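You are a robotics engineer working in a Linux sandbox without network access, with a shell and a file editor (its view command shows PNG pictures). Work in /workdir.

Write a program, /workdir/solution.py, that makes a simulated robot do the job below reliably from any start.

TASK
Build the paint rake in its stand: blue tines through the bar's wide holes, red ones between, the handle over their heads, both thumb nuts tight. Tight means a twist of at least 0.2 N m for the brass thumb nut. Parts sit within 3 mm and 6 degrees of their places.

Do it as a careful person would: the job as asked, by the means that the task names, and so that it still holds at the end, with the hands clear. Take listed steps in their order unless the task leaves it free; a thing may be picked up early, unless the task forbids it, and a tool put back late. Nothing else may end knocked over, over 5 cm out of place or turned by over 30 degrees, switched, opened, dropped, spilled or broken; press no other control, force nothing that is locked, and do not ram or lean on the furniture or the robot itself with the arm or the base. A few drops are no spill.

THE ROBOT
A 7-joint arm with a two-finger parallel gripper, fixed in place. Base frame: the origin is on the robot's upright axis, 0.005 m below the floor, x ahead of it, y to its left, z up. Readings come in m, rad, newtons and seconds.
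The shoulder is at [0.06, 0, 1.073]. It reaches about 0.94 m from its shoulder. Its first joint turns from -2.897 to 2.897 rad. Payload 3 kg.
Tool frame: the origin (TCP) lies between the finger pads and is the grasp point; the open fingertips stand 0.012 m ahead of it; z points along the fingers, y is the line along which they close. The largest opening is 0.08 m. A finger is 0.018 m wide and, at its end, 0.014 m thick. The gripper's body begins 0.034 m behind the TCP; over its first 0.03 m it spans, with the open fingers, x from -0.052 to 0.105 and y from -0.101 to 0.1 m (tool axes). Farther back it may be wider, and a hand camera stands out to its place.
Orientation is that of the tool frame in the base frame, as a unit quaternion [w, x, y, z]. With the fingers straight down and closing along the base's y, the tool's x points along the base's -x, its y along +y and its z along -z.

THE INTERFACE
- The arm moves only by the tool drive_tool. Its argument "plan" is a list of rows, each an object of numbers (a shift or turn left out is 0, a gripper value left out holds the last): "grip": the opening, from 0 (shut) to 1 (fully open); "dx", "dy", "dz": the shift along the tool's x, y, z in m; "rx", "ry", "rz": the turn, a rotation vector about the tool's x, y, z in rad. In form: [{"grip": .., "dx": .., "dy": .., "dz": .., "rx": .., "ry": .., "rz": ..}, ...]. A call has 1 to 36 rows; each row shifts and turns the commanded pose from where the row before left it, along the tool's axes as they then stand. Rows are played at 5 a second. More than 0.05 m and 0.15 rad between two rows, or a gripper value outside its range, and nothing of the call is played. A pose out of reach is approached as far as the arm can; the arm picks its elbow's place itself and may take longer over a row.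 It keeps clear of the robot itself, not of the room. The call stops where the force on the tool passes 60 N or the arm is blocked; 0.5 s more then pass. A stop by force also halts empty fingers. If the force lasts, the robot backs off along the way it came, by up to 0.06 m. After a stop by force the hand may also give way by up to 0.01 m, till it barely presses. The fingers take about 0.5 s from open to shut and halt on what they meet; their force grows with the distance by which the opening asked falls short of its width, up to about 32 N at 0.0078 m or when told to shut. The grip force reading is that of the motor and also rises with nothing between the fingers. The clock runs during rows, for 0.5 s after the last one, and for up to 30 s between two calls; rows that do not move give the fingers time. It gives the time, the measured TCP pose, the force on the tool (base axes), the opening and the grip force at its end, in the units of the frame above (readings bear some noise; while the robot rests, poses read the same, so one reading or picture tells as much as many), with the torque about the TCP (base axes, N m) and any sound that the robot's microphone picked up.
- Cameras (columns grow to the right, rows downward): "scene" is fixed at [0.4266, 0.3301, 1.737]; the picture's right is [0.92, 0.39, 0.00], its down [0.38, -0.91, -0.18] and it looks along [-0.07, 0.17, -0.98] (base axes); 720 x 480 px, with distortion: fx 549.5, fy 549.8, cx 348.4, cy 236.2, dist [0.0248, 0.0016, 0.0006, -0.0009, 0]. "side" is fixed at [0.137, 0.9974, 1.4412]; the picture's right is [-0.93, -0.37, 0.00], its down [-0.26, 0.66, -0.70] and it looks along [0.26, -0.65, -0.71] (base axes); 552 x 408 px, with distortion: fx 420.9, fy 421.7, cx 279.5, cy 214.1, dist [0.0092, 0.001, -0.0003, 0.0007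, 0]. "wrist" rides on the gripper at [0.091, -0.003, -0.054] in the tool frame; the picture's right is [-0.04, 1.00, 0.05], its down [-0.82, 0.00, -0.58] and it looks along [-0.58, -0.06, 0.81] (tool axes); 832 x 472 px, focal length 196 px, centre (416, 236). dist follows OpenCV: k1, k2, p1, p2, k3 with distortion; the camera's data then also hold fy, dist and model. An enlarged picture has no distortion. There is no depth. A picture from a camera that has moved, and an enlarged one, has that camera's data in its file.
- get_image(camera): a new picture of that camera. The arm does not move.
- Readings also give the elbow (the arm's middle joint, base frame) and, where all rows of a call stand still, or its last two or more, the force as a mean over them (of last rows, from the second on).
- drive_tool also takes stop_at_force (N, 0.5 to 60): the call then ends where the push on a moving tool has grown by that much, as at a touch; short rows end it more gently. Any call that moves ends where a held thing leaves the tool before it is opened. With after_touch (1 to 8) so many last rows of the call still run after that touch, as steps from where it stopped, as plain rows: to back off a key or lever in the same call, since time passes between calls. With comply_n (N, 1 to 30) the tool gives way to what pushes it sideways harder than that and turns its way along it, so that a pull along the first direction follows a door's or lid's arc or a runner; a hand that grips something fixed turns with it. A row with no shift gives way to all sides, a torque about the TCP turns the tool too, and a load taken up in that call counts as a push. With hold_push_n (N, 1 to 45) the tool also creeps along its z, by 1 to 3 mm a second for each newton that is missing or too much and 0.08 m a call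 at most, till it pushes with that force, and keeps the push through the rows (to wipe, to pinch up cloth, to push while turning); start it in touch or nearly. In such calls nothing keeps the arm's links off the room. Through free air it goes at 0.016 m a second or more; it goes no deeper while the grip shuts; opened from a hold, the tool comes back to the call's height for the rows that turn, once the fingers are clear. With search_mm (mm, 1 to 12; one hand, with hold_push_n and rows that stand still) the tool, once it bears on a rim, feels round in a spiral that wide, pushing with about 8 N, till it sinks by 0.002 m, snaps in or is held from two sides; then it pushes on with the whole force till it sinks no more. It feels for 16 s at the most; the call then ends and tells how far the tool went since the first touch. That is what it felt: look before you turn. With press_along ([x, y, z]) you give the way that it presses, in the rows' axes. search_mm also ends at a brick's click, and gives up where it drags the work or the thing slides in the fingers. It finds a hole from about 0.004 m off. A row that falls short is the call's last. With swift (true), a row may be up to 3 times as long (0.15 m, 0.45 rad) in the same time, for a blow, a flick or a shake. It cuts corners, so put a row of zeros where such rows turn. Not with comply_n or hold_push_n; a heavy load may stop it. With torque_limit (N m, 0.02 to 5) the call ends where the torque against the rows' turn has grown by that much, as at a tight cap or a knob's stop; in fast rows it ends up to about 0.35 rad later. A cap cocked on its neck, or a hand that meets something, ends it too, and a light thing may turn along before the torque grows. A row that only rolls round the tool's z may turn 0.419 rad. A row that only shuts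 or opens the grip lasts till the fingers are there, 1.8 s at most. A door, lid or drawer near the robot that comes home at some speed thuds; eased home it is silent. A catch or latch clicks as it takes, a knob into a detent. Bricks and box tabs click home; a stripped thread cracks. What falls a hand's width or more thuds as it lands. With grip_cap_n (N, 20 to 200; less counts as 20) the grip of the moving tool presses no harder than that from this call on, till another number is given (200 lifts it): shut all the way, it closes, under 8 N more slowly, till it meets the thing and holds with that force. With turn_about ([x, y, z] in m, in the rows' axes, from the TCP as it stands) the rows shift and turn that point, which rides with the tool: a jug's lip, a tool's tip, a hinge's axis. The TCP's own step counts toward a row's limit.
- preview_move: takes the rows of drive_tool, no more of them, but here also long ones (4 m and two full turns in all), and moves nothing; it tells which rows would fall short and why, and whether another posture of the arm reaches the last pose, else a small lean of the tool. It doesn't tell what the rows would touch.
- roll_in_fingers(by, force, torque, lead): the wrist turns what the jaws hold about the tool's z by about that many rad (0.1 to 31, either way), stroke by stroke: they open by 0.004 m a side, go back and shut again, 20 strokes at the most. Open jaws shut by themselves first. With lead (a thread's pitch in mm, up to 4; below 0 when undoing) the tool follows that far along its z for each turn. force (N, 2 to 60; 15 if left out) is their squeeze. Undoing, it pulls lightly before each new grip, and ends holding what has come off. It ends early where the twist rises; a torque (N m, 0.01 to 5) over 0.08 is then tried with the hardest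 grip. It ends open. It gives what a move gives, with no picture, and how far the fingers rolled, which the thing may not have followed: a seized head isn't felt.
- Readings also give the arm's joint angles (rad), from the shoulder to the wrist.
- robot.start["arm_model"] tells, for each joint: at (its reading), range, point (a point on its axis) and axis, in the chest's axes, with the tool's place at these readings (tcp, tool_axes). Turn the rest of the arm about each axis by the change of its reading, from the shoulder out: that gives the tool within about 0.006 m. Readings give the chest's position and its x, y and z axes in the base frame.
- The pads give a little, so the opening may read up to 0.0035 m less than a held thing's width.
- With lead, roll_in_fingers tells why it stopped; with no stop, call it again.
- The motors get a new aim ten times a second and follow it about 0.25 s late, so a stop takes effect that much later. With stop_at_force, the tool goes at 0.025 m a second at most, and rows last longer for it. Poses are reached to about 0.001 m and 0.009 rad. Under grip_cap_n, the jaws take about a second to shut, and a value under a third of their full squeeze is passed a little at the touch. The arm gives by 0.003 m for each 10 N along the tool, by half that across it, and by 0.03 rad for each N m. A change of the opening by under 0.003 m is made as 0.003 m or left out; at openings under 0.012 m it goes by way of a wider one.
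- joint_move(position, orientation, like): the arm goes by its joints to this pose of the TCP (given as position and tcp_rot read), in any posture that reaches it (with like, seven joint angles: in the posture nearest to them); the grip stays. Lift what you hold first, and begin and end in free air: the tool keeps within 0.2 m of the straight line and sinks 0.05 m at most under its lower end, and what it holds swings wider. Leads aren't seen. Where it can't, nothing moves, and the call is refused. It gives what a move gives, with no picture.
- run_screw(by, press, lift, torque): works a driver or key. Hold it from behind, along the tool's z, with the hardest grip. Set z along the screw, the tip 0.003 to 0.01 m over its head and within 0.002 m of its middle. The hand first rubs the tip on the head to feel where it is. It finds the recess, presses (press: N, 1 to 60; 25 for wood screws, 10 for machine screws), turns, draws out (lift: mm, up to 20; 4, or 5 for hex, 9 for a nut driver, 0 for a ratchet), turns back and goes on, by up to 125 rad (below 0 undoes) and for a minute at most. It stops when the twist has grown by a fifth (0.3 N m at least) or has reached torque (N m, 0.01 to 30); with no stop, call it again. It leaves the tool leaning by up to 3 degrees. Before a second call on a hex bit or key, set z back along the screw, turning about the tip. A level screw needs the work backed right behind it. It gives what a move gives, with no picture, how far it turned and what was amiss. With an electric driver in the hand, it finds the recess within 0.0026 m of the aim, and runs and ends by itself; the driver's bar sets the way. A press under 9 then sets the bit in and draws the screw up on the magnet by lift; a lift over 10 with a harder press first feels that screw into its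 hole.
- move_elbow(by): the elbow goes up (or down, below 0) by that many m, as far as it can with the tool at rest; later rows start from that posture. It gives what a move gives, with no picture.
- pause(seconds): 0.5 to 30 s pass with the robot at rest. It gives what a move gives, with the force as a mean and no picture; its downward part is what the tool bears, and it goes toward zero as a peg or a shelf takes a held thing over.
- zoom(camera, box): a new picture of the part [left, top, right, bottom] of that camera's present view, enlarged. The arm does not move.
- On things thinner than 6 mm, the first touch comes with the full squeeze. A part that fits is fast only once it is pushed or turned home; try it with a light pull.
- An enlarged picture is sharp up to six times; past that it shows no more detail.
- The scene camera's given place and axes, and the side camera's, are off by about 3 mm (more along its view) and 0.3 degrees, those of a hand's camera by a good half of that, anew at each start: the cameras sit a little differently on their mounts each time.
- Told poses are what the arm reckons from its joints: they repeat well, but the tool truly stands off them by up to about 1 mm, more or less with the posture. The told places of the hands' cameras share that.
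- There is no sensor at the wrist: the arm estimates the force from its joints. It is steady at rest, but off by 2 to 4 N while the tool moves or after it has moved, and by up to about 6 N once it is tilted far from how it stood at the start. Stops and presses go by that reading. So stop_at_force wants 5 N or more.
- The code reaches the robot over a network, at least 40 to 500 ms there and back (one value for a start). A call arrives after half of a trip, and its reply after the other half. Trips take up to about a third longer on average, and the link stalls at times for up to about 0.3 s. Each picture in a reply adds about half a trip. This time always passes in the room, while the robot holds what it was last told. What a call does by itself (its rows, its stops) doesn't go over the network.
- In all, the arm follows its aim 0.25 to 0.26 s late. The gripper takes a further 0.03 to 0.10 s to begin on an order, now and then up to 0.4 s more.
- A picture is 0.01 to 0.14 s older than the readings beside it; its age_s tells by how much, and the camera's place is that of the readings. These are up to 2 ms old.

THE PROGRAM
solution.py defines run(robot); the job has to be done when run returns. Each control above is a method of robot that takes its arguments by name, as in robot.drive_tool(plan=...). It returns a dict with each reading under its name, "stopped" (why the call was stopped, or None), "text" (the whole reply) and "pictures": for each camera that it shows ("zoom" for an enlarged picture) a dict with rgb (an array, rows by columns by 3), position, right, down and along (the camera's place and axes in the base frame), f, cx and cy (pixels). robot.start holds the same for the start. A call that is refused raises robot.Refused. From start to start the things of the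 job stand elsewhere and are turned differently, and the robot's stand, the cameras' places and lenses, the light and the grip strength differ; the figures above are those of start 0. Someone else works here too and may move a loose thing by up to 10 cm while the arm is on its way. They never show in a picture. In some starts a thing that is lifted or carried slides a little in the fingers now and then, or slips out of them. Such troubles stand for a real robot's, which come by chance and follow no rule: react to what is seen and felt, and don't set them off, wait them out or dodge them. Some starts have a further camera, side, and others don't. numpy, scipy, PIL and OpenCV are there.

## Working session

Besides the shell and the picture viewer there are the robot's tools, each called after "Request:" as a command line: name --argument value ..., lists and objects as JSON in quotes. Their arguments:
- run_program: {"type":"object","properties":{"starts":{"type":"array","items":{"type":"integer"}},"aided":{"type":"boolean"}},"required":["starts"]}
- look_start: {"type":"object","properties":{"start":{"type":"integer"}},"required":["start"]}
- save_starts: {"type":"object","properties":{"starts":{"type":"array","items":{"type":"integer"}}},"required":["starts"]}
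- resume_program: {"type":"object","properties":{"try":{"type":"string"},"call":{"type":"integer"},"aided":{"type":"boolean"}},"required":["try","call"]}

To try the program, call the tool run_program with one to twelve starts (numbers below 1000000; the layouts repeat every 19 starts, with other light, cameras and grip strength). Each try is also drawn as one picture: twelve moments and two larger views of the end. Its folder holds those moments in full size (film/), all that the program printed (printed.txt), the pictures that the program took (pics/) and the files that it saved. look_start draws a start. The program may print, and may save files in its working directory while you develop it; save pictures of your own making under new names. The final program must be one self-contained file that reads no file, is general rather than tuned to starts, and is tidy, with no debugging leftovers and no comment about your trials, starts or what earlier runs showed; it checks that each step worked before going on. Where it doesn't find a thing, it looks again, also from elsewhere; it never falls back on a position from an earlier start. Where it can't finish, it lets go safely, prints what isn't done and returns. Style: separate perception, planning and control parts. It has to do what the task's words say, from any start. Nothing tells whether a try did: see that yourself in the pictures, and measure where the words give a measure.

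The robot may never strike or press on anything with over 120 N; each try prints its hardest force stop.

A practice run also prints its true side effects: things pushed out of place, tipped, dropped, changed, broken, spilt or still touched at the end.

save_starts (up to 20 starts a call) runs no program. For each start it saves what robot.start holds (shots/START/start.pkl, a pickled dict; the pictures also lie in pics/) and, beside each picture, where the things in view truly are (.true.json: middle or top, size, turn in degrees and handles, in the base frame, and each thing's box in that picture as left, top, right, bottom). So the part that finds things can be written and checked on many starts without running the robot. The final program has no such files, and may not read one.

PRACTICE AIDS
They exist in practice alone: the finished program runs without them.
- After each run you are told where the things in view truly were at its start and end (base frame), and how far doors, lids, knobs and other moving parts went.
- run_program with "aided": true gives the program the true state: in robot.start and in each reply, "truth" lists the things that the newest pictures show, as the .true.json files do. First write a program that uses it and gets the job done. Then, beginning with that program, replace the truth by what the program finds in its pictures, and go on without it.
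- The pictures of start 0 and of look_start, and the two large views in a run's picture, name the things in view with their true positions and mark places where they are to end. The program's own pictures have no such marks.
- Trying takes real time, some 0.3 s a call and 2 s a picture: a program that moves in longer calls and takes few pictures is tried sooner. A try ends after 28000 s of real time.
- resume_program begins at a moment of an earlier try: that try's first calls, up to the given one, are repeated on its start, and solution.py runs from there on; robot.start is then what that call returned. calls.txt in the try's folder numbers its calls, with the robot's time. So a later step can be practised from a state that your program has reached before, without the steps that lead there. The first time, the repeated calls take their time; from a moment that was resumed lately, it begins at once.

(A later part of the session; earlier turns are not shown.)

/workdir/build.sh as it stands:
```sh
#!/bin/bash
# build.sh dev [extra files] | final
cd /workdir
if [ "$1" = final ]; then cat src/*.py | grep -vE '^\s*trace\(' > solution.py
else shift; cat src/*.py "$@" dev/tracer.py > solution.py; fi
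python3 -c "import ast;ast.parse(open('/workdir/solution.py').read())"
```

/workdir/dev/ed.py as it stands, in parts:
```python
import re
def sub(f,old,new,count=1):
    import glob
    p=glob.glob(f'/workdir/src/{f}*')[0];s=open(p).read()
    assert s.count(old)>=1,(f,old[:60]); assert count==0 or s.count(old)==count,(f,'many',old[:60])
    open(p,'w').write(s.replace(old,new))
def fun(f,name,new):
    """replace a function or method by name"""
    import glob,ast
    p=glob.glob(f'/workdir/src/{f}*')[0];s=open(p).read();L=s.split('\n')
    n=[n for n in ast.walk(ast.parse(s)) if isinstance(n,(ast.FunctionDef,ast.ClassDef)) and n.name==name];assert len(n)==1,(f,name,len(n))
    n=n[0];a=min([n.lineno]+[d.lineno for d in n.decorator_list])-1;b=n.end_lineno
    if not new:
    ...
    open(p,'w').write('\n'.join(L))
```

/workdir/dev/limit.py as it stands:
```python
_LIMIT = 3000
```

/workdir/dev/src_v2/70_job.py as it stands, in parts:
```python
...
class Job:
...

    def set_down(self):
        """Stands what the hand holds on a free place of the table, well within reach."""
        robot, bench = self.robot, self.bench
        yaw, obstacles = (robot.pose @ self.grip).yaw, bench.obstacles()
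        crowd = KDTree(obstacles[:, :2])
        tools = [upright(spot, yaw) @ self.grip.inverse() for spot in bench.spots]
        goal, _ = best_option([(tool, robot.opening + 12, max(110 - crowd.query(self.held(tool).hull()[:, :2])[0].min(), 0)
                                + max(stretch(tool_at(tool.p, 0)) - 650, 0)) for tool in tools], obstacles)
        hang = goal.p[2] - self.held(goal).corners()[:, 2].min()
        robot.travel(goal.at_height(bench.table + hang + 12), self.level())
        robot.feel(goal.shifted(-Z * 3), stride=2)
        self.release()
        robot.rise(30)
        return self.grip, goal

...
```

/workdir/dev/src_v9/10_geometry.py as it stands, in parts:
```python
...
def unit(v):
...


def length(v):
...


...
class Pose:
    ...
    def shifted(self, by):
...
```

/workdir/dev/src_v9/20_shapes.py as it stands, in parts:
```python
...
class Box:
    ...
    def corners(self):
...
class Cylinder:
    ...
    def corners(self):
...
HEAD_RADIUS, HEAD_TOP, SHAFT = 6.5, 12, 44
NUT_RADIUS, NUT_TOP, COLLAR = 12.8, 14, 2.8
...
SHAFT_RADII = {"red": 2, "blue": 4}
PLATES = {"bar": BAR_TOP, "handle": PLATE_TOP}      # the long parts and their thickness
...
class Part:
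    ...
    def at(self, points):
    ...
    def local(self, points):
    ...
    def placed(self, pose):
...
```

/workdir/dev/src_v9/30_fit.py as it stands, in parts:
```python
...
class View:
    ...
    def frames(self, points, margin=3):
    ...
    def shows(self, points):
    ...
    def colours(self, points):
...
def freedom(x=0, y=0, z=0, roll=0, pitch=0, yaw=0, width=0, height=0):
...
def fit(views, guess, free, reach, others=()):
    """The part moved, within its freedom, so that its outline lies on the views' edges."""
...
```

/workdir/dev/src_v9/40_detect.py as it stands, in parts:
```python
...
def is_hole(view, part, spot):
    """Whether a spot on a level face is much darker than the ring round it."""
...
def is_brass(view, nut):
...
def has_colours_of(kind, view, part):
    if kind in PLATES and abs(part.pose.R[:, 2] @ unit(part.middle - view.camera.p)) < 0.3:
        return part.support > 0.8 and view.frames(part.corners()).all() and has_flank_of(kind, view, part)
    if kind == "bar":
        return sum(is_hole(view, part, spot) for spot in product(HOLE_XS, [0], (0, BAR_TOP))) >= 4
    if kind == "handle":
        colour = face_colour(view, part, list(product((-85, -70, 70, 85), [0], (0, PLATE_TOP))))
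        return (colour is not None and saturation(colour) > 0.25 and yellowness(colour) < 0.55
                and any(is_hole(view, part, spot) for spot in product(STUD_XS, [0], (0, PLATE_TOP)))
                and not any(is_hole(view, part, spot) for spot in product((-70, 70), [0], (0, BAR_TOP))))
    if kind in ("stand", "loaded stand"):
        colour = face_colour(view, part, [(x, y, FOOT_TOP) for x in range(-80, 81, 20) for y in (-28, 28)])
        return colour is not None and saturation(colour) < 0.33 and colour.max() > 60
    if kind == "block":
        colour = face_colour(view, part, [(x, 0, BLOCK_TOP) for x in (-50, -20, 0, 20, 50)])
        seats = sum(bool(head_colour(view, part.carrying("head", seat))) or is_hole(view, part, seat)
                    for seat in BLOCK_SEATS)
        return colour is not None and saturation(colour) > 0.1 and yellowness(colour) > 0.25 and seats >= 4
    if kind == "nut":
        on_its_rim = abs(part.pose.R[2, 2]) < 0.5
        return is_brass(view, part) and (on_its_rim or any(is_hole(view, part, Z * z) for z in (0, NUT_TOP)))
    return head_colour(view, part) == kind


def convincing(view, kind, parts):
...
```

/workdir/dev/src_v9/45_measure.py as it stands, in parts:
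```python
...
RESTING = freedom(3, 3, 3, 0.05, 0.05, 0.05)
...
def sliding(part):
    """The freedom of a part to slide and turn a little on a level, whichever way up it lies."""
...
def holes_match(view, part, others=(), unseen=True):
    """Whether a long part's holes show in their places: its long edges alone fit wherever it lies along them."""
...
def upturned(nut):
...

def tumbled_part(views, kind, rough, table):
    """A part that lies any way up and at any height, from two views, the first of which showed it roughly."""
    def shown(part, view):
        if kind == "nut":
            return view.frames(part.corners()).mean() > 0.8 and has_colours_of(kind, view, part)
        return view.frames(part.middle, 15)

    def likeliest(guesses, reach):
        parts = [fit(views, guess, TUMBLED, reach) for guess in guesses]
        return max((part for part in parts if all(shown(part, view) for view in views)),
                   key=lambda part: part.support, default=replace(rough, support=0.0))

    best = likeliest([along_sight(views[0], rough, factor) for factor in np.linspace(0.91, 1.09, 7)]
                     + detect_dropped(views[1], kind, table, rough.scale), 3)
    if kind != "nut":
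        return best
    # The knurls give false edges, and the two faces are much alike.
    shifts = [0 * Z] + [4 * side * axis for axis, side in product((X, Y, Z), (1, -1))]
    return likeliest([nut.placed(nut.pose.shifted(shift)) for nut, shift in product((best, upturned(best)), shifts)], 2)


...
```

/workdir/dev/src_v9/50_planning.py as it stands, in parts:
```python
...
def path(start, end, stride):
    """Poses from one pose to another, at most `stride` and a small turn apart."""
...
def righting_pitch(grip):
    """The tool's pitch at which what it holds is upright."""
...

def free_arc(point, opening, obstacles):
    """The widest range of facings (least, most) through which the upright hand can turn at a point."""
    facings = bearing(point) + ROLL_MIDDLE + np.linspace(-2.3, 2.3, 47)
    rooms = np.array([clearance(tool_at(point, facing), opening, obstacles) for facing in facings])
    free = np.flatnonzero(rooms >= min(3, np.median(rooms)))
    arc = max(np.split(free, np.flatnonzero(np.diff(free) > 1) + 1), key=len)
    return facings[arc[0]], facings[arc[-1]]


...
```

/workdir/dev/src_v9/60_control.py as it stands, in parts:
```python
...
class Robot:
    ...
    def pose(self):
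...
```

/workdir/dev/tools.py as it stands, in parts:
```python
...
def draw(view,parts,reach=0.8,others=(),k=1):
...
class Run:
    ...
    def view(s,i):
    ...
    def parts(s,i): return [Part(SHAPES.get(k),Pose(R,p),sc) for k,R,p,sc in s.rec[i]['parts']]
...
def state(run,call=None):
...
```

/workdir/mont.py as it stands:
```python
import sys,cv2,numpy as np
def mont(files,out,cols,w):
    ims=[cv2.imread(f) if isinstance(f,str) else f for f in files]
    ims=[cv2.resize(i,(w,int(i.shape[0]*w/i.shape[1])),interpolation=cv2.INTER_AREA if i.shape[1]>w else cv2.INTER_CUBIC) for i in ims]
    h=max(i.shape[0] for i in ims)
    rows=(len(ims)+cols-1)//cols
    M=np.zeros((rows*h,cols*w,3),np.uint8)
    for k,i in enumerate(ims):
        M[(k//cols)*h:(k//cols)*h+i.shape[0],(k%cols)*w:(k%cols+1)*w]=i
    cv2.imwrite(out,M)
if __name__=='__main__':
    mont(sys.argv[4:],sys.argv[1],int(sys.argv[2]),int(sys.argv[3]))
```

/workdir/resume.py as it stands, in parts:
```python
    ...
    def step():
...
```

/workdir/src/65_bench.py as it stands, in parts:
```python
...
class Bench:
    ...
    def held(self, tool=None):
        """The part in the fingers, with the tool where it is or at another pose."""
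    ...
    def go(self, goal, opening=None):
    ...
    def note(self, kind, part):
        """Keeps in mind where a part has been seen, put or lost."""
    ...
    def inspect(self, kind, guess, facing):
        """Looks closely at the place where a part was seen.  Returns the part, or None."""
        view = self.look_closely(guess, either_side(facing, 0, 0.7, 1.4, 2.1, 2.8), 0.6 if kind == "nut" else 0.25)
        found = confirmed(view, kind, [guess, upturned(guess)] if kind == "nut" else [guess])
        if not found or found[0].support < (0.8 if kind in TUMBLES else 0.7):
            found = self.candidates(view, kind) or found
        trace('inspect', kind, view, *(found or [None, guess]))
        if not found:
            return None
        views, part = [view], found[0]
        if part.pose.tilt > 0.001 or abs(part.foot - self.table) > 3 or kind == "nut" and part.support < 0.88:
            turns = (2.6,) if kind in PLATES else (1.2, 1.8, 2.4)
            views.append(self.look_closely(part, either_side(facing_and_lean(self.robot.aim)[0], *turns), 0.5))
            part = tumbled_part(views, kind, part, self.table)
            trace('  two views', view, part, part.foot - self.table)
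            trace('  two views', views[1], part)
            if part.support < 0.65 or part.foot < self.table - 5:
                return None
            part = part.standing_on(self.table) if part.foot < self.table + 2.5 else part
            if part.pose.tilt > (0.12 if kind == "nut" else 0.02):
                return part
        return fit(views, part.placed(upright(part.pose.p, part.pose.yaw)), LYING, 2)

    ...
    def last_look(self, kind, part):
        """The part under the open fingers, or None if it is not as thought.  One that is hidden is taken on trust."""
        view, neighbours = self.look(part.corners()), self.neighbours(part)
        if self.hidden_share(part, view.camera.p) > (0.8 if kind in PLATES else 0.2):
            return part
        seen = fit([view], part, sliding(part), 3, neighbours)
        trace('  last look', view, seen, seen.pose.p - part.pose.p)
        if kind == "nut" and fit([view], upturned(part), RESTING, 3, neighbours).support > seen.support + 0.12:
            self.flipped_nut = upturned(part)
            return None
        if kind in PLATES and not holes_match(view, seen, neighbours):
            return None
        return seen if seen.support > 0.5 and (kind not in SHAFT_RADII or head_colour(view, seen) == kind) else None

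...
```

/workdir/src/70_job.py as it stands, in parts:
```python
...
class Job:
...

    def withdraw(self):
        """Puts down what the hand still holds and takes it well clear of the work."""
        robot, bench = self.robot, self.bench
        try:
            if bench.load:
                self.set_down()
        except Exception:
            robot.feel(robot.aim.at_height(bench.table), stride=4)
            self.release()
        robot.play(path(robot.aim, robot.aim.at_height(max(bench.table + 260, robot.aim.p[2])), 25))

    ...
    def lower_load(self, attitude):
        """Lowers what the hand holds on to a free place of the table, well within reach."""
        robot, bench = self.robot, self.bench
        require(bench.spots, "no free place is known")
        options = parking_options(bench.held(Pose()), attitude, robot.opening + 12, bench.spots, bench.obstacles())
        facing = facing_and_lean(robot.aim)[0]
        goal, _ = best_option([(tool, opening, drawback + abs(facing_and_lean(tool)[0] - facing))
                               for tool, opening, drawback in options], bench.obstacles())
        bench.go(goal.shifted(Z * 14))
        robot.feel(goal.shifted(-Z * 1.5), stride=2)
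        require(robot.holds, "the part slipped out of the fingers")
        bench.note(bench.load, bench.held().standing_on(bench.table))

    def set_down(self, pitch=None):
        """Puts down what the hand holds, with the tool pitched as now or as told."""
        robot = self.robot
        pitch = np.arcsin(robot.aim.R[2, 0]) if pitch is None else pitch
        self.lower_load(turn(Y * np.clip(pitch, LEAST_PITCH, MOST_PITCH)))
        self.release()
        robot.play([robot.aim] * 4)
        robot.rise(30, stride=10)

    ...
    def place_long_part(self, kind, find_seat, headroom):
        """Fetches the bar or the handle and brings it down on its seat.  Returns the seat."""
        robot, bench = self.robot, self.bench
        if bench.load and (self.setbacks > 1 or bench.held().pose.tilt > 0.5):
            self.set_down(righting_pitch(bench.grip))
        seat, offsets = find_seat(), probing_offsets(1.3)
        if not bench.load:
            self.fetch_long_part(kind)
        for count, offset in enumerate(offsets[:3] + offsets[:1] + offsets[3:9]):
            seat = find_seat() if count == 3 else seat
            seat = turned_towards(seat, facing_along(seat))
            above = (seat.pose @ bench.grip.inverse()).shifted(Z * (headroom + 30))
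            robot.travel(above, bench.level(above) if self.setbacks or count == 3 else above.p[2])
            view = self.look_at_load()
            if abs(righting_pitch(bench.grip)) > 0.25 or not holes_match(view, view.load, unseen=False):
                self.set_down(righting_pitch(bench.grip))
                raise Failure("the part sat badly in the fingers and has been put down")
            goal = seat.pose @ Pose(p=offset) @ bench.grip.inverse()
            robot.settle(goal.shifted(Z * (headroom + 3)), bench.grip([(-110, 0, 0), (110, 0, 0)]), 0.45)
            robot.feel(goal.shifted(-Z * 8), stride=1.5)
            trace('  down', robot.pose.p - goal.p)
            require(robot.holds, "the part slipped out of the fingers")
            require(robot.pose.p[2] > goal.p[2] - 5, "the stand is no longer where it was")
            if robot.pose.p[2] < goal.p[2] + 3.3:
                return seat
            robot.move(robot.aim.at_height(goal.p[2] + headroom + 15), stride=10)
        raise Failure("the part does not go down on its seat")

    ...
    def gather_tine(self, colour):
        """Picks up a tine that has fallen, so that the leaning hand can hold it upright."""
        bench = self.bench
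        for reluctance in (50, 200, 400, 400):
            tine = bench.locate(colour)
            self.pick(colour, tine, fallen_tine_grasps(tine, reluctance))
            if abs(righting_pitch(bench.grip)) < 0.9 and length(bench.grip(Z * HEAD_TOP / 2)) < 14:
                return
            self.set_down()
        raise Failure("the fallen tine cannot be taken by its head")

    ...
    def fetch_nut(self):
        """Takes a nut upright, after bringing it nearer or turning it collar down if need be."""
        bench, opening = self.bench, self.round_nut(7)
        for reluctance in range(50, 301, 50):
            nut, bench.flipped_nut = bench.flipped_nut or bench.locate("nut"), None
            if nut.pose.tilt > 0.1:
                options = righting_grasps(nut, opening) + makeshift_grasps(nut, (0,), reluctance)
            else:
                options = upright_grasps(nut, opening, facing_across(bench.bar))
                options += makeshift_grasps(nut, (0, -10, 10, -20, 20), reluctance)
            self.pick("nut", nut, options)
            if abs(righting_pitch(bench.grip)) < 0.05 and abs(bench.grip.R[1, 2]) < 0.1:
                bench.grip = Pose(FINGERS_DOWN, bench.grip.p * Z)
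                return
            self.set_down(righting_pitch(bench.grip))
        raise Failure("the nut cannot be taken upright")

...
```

View /tmp/x.png

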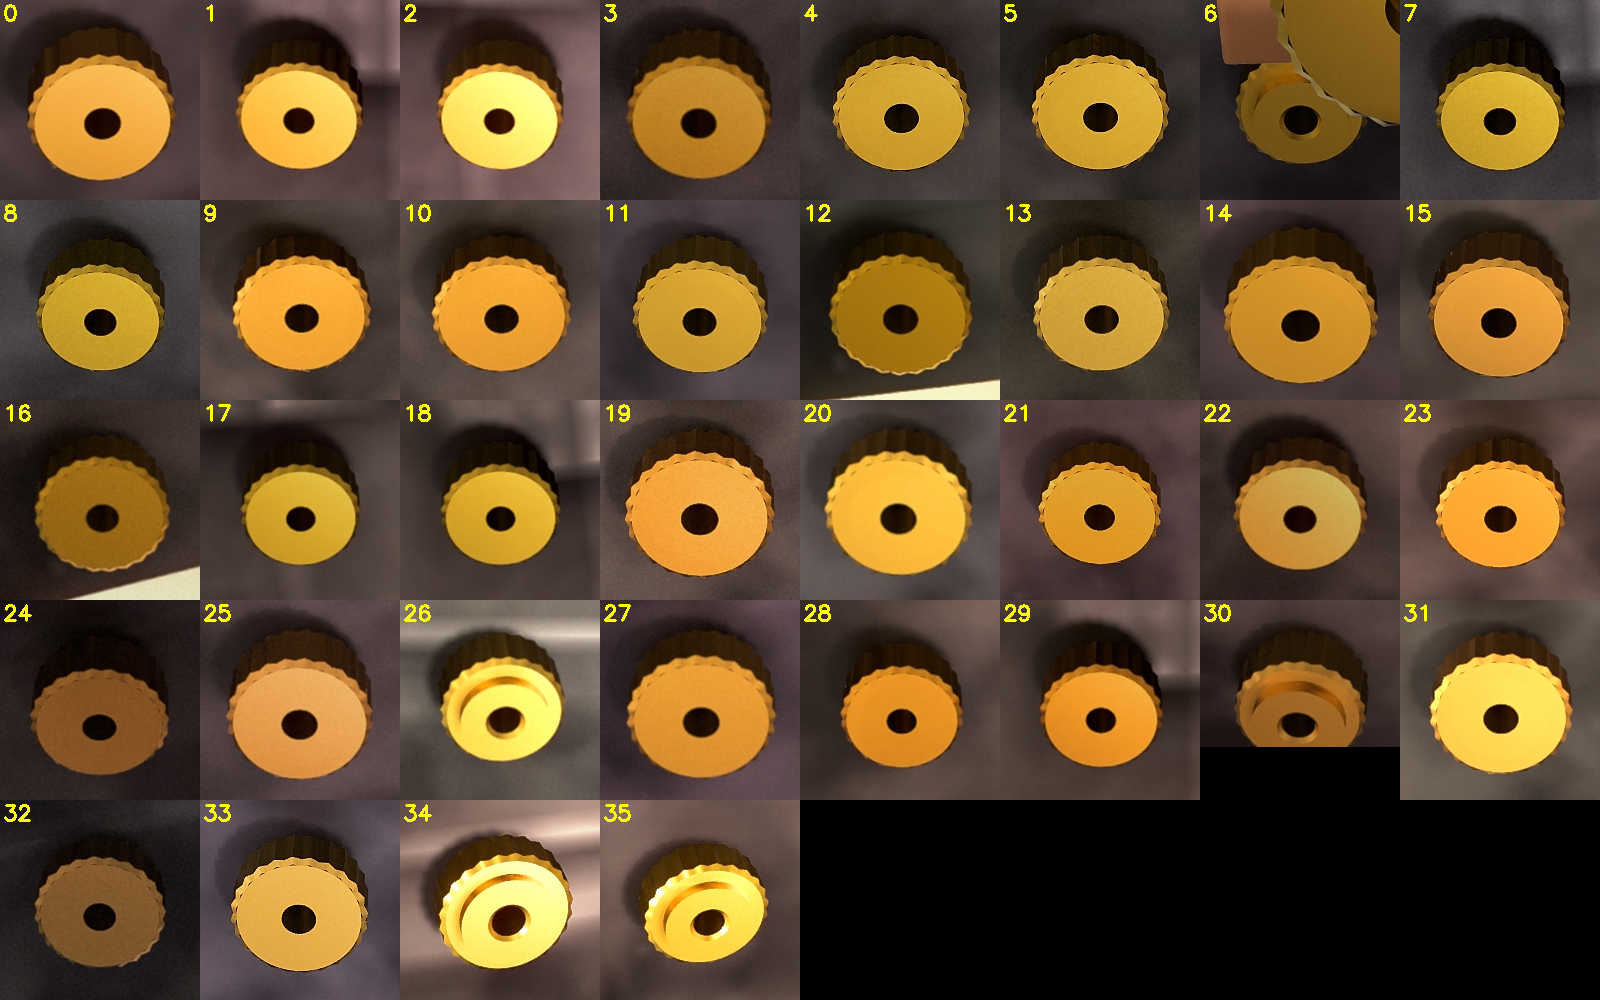

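```bash
cd /workdir && cp dev/src_v9/*.py src/ && cat > /tmp/e.py <<'E'
import sys;sys.path.insert(0,'dev')
from ed import *
sub('45','''def tumbled_part(views''','''def credibility(views, nut):
    """A nut's support, with an allowance for views on to its collar, whose far rim hardly shows."""
    return nut.support + 0.17 * np.mean([unit(nut.local(view.camera.p))[2] < -0.6 for view in views])


def tumbled_part(views''')
sub('45','''    def likeliest(guesses, reach):
''','''    def likeliest(guesses, reach, merit=lambda part: part.support):
''')
sub('45','''                   key=lambda part: part.support, default=replace(rough, support=0.0))''','''                   key=merit, default=replace(rough, support=0.0))''')
sub('45','''    return likeliest([nut.placed(nut.pose.shifted(shift)) for nut, shift in product((best, upturned(best)), shifts)], 2)
''','''    guesses = [nut.placed(nut.pose.shifted(shift)) for nut, shift in product((best, upturned(best)), shifts)]
    return likeliest(guesses, 2, partial(credibility, views))
''')
sub('65','''        if kind == "nut" and fit([view], upturned(part), RESTING, 3, neighbours).support > seen.support + 0.12:
            return None
''','''        if kind == "nut":
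            other_way_up = fit([view], upturned(part), RESTING, 3, neighbours)
            if other_way_up.support > 0.5 and credibility([view], other_way_up) > credibility([view], seen) + 0.12:
                self.note(kind, other_way_up)
                return None
''')
sub('65','''        views, part = [view], found[0]
        if part.pose.tilt > 0.001 or abs(part.foot - self.table) > 3 or kind == "nut" and part.support < 0.88:
''','''        views, part = [view], min(found, key=lambda part: kind == "nut" and length(part.middle - guess.middle) > 25)
        doubtful = kind == "nut" and (part.support < 0.88 or guess.pose.tilt > 2)
        if part.pose.tilt > 0.001 or abs(part.foot - self.table) > 3 or doubtful:
''')
sub('50','''def free_arc(''','''def usable_grip(kind, grip):
    """Whether a part sits in the fingers so that the hand can bring it to its place."""
    most_pitch = 0.05 if kind == "nut" else 0.25 if kind in PLATES else 0.9
    off_head = kind in SHAFT_RADII and length(grip(Z * HEAD_TOP / 2)) > 14
    return abs(righting_pitch(grip)) < most_pitch and abs(grip.R[1, 2]) < 0.2 and not off_head


def free_arc(''')
sub('70','''                try:
                    step()
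''','''                try:
                    self.free_hand()
                    step()
''')
sub('70','''    def withdraw(self):''','''    def free_hand(self):
        """Puts down a part that sits badly in the fingers, or a long one with which the step keeps going wrong."""
        load = self.bench.load
        if load and (not usable_grip(load, self.bench.grip) or load in PLATES and self.setbacks > 1):
            self.set_down()

    def withdraw(self):''')
sub('70','''        if bench.load and (self.setbacks > 1 or bench.held().pose.tilt > 0.5):
            self.set_down(righting_pitch(bench.grip))
''','')
sub('70','''            if abs(righting_pitch(bench.grip)) > 0.25 or not holes_match(view, view.load, unseen=False):
                self.set_down(righting_pitch(bench.grip))
''','''            if not (usable_grip(kind, bench.grip) and holes_match(view, view.load, unseen=False)):
                self.set_down()
''')
sub('70','''    def set_down(self, pitch=None):
        """Puts down what the hand holds, with the tool pitched as now or as told."""
        robot = self.robot
        pitch = np.arcsin(robot.aim.R[2, 0]) if pitch is None else pitch
''','''    def set_down(self):
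        """Puts down what the hand holds, as nearly upright as the hand can if it is a thing that stands."""
        robot, bench = self.robot, self.bench
        can_stand = bench.load not in SHAFT_RADII and abs(bench.grip.R[1, 2]) < 0.5
        pitch = righting_pitch(bench.grip) if can_stand else np.arcsin(robot.aim.R[2, 0])
''')
sub('70','''            if abs(righting_pitch(bench.grip)) < 0.9 and length(bench.grip(Z * HEAD_TOP / 2)) < 14:
''','''            if usable_grip(colour, bench.grip):
''')
sub('70','''            if abs(righting_pitch(bench.grip)) < 0.05 and abs(bench.grip.R[1, 2]) < 0.1:
''','''            if usable_grip("nut", bench.grip):
''')
sub('70','''            self.set_down(righting_pitch(bench.grip))
''','''            self.set_down()
''')
sub('70','''        bench.go(goal.shifted(Z * 14))
''','''        try:
            bench.go(goal.shifted(Z * 14))
        except Failure:
            if robot.holds:
                bench.clutter = np.vstack([bench.clutter, bench.held(goal).middle])
            raise
''')
E
python3 /tmp/e.py && ./build.sh dev dev/limit.py && python3 dev/undef.py; cat > /tmp/a.py <<'E'
import sys;sys.path.insert(0,'dev')
from tools import *
for n,i in pickle.load(open('/tmp/cases.pkl','rb')):
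    r=Run(n);B=state(n);vs=[r.view(i),r.view(i+1)];rough=r.parts(i-1)[0]
    p=tumbled_part(vs,'nut',rough,B.table);print(n[:3],n[9:],i,'%.0f %.2f %.1f'%(np.degrees(p.pose.tilt),p.support,p.foot-B.table),end=' | ')
print()
rows=[]
for d in sorted(glob.glob('runs/0[3-5]*')):
    n=os.path.basename(d)
    if not os.path.exists(d+'/rec.pkl'): continue
    r=Run(n)
    for i,rec in enumerate(r.rec):
        if rec['tag']=='last look' and rec['parts'][0][0]=='nut':
            v=r.view(i);p=r.parts(i)[0];a=fit([v],p,sliding(p),3);b=fit([v],upturned(p),RESTING,3)
            rows.append((round(credibility([v],b)-credibility([v],a),2),round(a.support,2),round(b.support,2),round(np.degrees(p.pose.tilt)),n,i))
print(len(rows))
for x in sorted(rows)[::-1][:22]: print(*x)
E
timeout 560 python3 /tmp/a.py
```

```text
025 33 71 1 0.95 -0.5 | 030 50 58 0 0.97 -0.1 | 030 50 90 0 0.98 0.3 | 030 52 62 0 0.00 0.0 | 030 53 58 0 0.00 0.0 | 030 53 71 0 0.00 0.0 | 031 103 151 180 0.74 -0.2 | 031 107 62 0 0.98 0.3 | 031 107 76 0 0.98 0.2 | 031 110 87 0 0.98 0.5 | 031 110 100 0 0.98 0.4 | 033 103 53 0 0.97 -0.4 | 034 112 75 1 0.94 0.4 | 034 116 67 0 0.00 0.0 | 034 122 78 0 0.97 -0.4 | 034 128 75 1 0.97 -0.3 | 034 131 87 1 0.90 -0.2 | 035 126 58 0 0.96 -0.5 | 035 126 72 0 0.00 -0.0 | 035 129 60 1 0.98 0.2 | 035 148 58 1 0.95 -0.4 | 039 135 70 1 0.99 0.1 | 039 152 76 0 0.00 0.0 | 039 154 67 1 0.96 0.2 | 049 147 61 0 0.92 -0.3 | 049 147 65 0 0.00 0.0 | 049 151 70 180 0.79 -0.5 | 049 159 76 0 0.96 0.0 | 049 164 63 1 0.96 0.1 | 049 164 77 0 0.98 0.6 | 049 166 62 179 0.82 -0.7 | 049 167 61 1 0.98 -0.2 | 051 172 65 0 0.00 0.0 | 051 173 70 1 0.99 0.0 | 053 184 70 180 0.83 0.3 | 053 184 78 180 0.80 -0.1 | 
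226
0.55 0.57 0.95 0 031_start103 135
0.49 0.63 0.95 0 033_start103 38
0.47 0.64 0.94 0 030_start50 69
0.4 0.74 0.97 0 053_start184 72
0.37 0.72 0.92 0 053_start184 90
0.33 0.78 0.93 0 053_start184 80
0.17 0.16 0.16 0 034_start118 77
0.17 0.08 0.08 0 032_start109 2
0.17 0.08 0.08 0 030_start50 92
0.17 0.06 0.06 0 049_start159 65
0.17 0.02 0.02 0 034_start122 66
0.17 0.0 0.0 0 032_start109 6
0.17 0.0 0.0 0 031_start101 68
0.14 0.07 0.03 0 051_start173 72
0.04 0.3 0.34 108 031_start103 295
-0.02 0.19 0.17 0 034_start132 58
-0.13 0.97 0.67 0 035_start129 76
-0.14 0.95 0.64 0 035_start129 72
-0.14 0.93 0.62 0 035_start129 58
-0.15 0.96 0.65 0 031_start108 57
-0.15 0.96 0.64 0 031_start107 60
-0.16 0.96 0.63 0 030_start48 67
```

```bash
cd /workdir && grep -h "two views" runs/051_start172/log.txt runs/049_start147/log.txt runs/039_start152/log.txt runs/030_start53/log.txt | cut -c1-140; grep -n "def has_colours_of" -B22 -A16 src/40_detect.py; cat > /tmp/a.py <<'E'
import sys;sys.path.insert(0,'dev')
from tools import *
for n,i in (('051_start172',65),('049_start147',65),('039_start152',76),('030_start53',58)):
    r=Run(n);B=state(n);vs=[r.view(i),r.view(i+1)];rough=r.parts(i-1)[0]
    print(n,[(p.pose.p,np.degrees(p.pose.tilt)) for p in r.parts(i-1)],r.parts(i)[0].pose.p)
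    p=r.parts(i)[0]
    print([ (v.frames(p.corners()).mean(),has_colours_of('nut',v,p)) for v in vs])
E
python3 /tmp/a.py
```

```text
  two views [pic 52 rec 65] <nut [729.72 176.31 824.02] yaw 104.41 tilt 0.0 sup 0.00> 0.00
  two views [pic 53 rec 66] <nut [729.72 176.31 824.02] yaw 104.41 tilt 0.0 sup 0.00>
  two views [pic 56 rec 72] <nut [729.45 176.06 824.58] yaw 23.90 tilt 0.6 sup 0.94> 0.46
  two views [pic 57 rec 73] <nut [729.45 176.06 824.58] yaw 23.90 tilt 0.6 sup 0.94>
  two views [pic 48 rec 61] <nut [891.29 118.33 912.94] yaw 69.85 tilt 0.2 sup 0.92> -0.32
  two views [pic 49 rec 62] <nut [891.29 118.33 912.94] yaw 69.85 tilt 0.2 sup 0.92>
  two views [pic 51 rec 65] <nut [622.83 193.78 913.28] yaw 30.11 tilt 0.3 sup 0.00> 0.00
  two views [pic 52 rec 66] <nut [622.83 193.78 913.28] yaw 30.11 tilt 0.3 sup 0.00>
  two views [pic 56 rec 73] <nut [621.12 193.83 929.45] yaw 89.38 tilt 0.3 sup 0.96> 16.18
  two views [pic 57 rec 74] <nut [621.12 193.83 929.45] yaw 89.38 tilt 0.3 sup 0.96>
  two views [pic 60 rec 76] <nut [415.4  489.14 726.54] yaw 44.96 tilt 0.2 sup 0.00> 0.01
  two views [pic 61 rec 77] <nut [415.4  489.14 726.54] yaw 44.96 tilt 0.2 sup 0.00>
  two views [pic 49 rec 58] <nut [668.79 369.87 718.11] yaw -39.14 tilt 0.5 sup 0.97> -0.68
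  two views [pic 50 rec 59] <nut [668.79 369.87 718.11] yaw -39.14 tilt 0.5 sup 0.97>
  two views [pic 59 rec 71] <nut [657.86 349.33 718.43] yaw 109.36 tilt 0.8 sup 0.97> -0.42
  two views [pic 60 rec 72] <nut [657.86 349.33 718.43] yaw 109.36 tilt 0.8 sup 0.97>
156-        seen &= ~other.hides(points, view.camera.p)
157-    if not seen.any():
158-        return None
159-    colours = view.colours(points[seen])
160-    if np.mean(blueness(colours) > 25) > 0.4:
161-        return "blue"
162-    if np.mean((redness(colours) > 70) & (yellowness(colours) < 0.2)) > 0.4:
163-        return "red"
164-    if head.support > 0.7:
165-        return "red" if np.median(blueness(colours)) < -45 else "blue"
166-    return None
167-
168-
169-def has_flank_of(kind, view, part):
170-    """Whether a long part that is seen from the side, where its holes don't show, is of the right wood."""
171-    z = BAR_TOP / 2 if kind == "bar" else GRIP_TOP / 2
172-    colour = np.median(view.colours(part.at([(x, 0, z) for x in range(-30, 31, 10)])), 0)
173-    if kind == "bar":
174-        return saturation(colour) > 0.1 and yellowness(colour) > 0.45
175-    return saturation(colour) > 0.25 and yellowness(colour) < 0.55
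176-
177-
178:def has_colours_of(kind, view, part):
179-    if kind in PLATES and abs(part.pose.R[:, 2] @ unit(part.middle - view.camera.p)) < 0.3:
180-        return part.support > 0.8 and view.frames(part.corners()).all() and has_flank_of(kind, view, part)
181-    if kind == "bar":
182-        return sum(is_hole(view, part, spot) for spot in product(HOLE_XS, [0], (0, BAR_TOP))) >= 4
183-    if kind == "handle":
184-        colour = face_colour(view, part, list(product((-85, -70, 70, 85), [0], (0, PLATE_TOP))))
185-        return (colour is not None and saturation(colour) > 0.25 and yellowness(colour) < 0.55
186-                and any(is_hole(view, part, spot) for spot in product(STUD_XS, [0], (0, PLATE_TOP)))
187-                and not any(is_hole(view, part, spot) for spot in product((-70, 70), [0], (0, BAR_TOP))))
188-    if kind in ("stand", "loaded stand"):
189-        colour = face_colour(view, part, [(x, y, FOOT_TOP) for x in range(-80, 81, 20) for y in (-28, 28)])
190-        return colour is not None and saturation(colour) < 0.33 and colour.max() > 60
191-    if kind == "block":
192-        colour = face_colour(view, part, [(x, 0, BLOCK_TOP) for x in (-50, -20, 0, 20, 50)])
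193-        seats = sum(bool(head_colour(view, part.carrying("head", seat))) or is_hole(view, part, seat)
194-                    for seat in BLOCK_SEATS)
051_start172 [(array([729.72, 176.31, 824.02]), np.float64(1.2074182697257333e-06))] [729.72 176.31 824.02]
[(np.float64(1.0), True), (np.float64(1.0), np.False_)]
049_start147 [(array([622.83, 193.78, 913.28]), np.float64(0.31670684205523386))] [622.83 193.78 913.28]
[(np.float64(1.0), True), (np.float64(1.0), np.False_)]
039_start152 [(array([415.4 , 489.14, 726.54]), np.float64(0.20959630101674614))] [415.4  489.14 726.54]
[(np.float64(1.0), True), (np.float64(1.0), np.False_)]
030_start53 [(array([668.59, 369.79, 718.74]), np.float64(0.12758745701016744))] [668.79 369.87 718.11]
[(np.float64(1.0), True), (np.float64(1.0), np.False_)]
```

```bash
cd /workdir && sed -n 194,207p src/40_detect.py; grep -n "def is_brass" -A10 src/40_detect.py; grep -n "def is_hole" -A14 src/40_detect.py; cat > /tmp/a.py <<'E'
import sys;sys.path.insert(0,'dev')
from tools import *
ims=[]
for n,i in (('051_start172',65),('049_start147',65),('039_start152',76),('030_start53',58),('030_start52',62),('034_start116',67),('035_start126',72),('049_start147',73)):
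    r=Run(n);v=r.view(i+1);p=r.parts(i)[0];p=fit([v],p,freedom(2,2,1),2)
    print(n,round(p.support,2),is_brass(v,p),is_hole(v,p,(0,0,NUT_TOP)),v.colours(p.at([(7,0,NUT_TOP),(0,0,NUT_TOP)])).ravel())
    ims.append(cv2.resize(draw(v,[p]),(416,236)))
cv2.imwrite('/tmp/x.png',np.vstack([np.hstack(ims[i:i+4]) for i in range(0,len(ims),4)]))
E
python3 /tmp/a.py
```

```text
                    for seat in BLOCK_SEATS)
        return colour is not None and saturation(colour) > 0.1 and yellowness(colour) > 0.25 and seats >= 4
    if kind == "nut":
        on_its_rim = abs(part.pose.R[2, 2]) < 0.5
        return is_brass(view, part) and (on_its_rim or any(is_hole(view, part, Z * z) for z in (0, NUT_TOP)))
    return head_colour(view, part) == kind


def convincing(view, kind, parts):
    """Those of the parts that fit the view in outline and colour, the best first."""
    parts = [part for part in parts if part.support > LEAST_SUPPORT[kind] and has_colours_of(kind, view, part)
             and (kind not in SHAFT_RADII or view.frames(part.corners()).all())]
    return distinct(sorted(parts, key=lambda part: -part.support), 18)

146:def is_brass(view, nut):
147-    colour = np.median(view.colours(nut.at(circle(Z * 0.6 * NUT_TOP, 8)[0])), 0)
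148-    return colour.max() > 235 or saturation(colour) > 0.4 and 0.3 < yellowness(colour) < 1.1
149-
150-
151-def head_colour(view, head, *others):
152-    """'red' or 'blue' if a tine's head fills this place, else None.  If its outline fits, it may be pale with glare."""
153-    points = head.at(np.vstack([circle(Z * z, radius)[0] for z in (2, 6, 10) for radius in (2, 5)]))
154-    seen = view.shows(points)
155-    for other in others:
156-        seen &= ~other.hides(points, view.camera.p)
140:def is_hole(view, part, spot):
141-    """Whether a spot on a level face is much darker than the ring round it."""
142-    inside, around = (face_colour(view, part, circle(np.array(spot), radius)[0]) for radius in (0.8, 8))
143-    return inside is not None and around is not None and inside[0] < 0.8 * around[0]
144-
145-
146-def is_brass(view, nut):
147-    colour = np.median(view.colours(nut.at(circle(Z * 0.6 * NUT_TOP, 8)[0])), 0)
148-    return colour.max() > 235 or saturation(colour) > 0.4 and 0.3 < yellowness(colour) < 1.1
149-
150-
151-def head_colour(view, head, *others):
152-    """'red' or 'blue' if a tine's head fills this place, else None.  If its outline fits, it may be pale with glare."""
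153-    points = head.at(np.vstack([circle(Z * z, radius)[0] for z in (2, 6, 10) for radius in (2, 5)]))
154-    seen = view.shows(points)
051_start172 0.94 False True [226.86 207.05 144.65  34.47   8.84   3.97]
049_start147 0.97 False True [231.22 214.27 211.66  70.67  34.68   3.77]
039_start152 0.94 False True [208.22 216.8  190.3   57.03  22.5    2.53]
030_start53 0.98 False True [222.69 228.84 230.03  84.66  56.06   1.98]
030_start52 0.96 False True [203.92 199.69 170.73  58.4   27.05   0.  ]
034_start116 0.97 False True [217.82 227.34 223.71  73.49  47.34   2.98]
035_start126 0.96 False True [217.83 209.17  98.34  37.     7.53   0.  ]
049_start147 0.98 True True [247.67 230.98 221.61  90.3   43.99  10.52]
```

View /tmp/x.png

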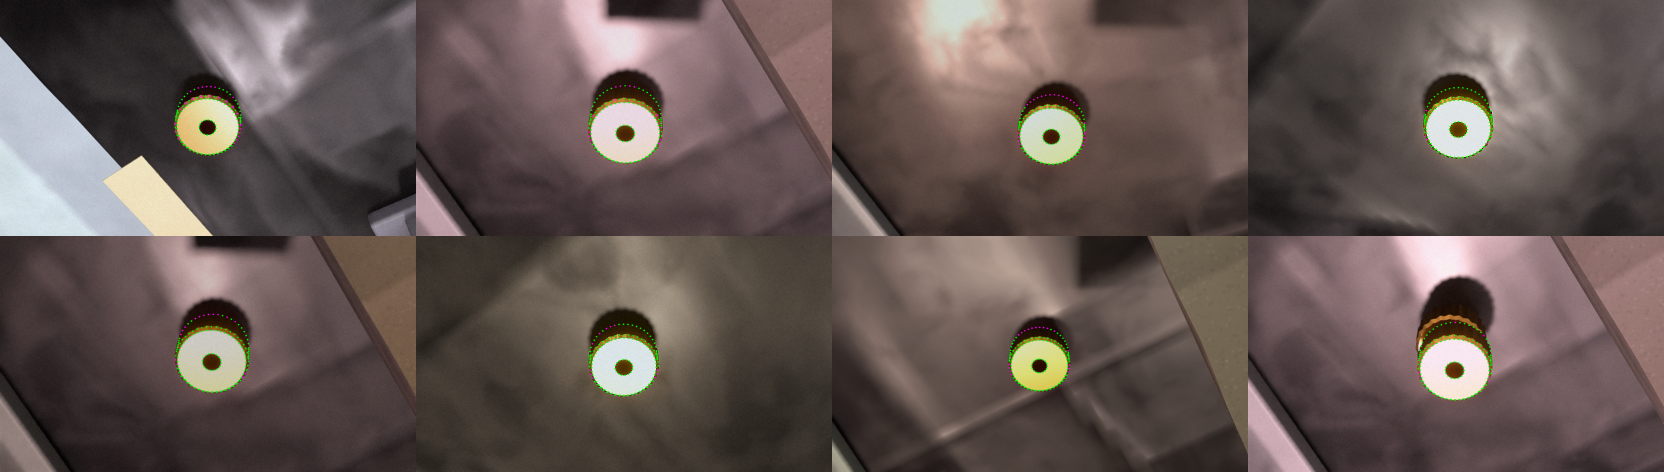

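```bash
cd /workdir && cat > /tmp/e.py <<'E'
import sys;sys.path.insert(0,'dev')
from ed import *
sub('40','''def is_brass(view, nut):
''','''def is_brass(view, nut):
    """Whether a nut has the colour of brass.  If its outline fits, it may be pale with glare."""
''')
sub('40','''    return colour.max() > 235 or saturation''','''    glaring = colour.max() > (180 if nut.support > 0.75 else 235)
    return glaring or saturation''')
E
python3 /tmp/e.py && ./build.sh dev dev/limit.py && python3 dev/undef.py; cat > /tmp/a.py <<'E'
import sys;sys.path.insert(0,'dev')
from tools import *
for n,i in pickle.load(open('/tmp/cases.pkl','rb')):
    r=Run(n);B=state(n);vs=[r.view(i),r.view(i+1)];rough=r.parts(i-1)[0]
    p=tumbled_part(vs,'nut',rough,B.table);print(n[9:],'%.0f %.2f'%(np.degrees(p.pose.tilt),p.support),end=' | ')
E
timeout 500 python3 /tmp/a.py; rm -rf dev/src_v10; cp -r src dev/src_v10
```

```text
33 1 0.95 | 50 0 0.97 | 50 0 0.98 | 52 1 0.96 | 53 0 0.98 | 53 1 0.98 | 103 180 0.74 | 107 0 0.98 | 107 0 0.98 | 110 0 0.98 | 110 0 0.98 | 103 0 0.97 | 112 1 0.94 | 116 0 0.96 | 122 0 0.97 | 128 1 0.97 | 131 1 0.90 | 126 0 0.96 | 126 0 0.97 | 129 1 0.98 | 148 1 0.95 | 135 1 0.99 | 152 0 0.96 | 154 1 0.96 | 147 0 0.92 | 147 0 0.97 | 151 180 0.79 | 159 0 0.96 | 164 1 0.96 | 164 0 0.98 | 166 179 0.82 | 167 1 0.98 | 172 1 0.91 | 173 1 0.99 | 184 180 0.83 | 184 180 0.80 | 
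```

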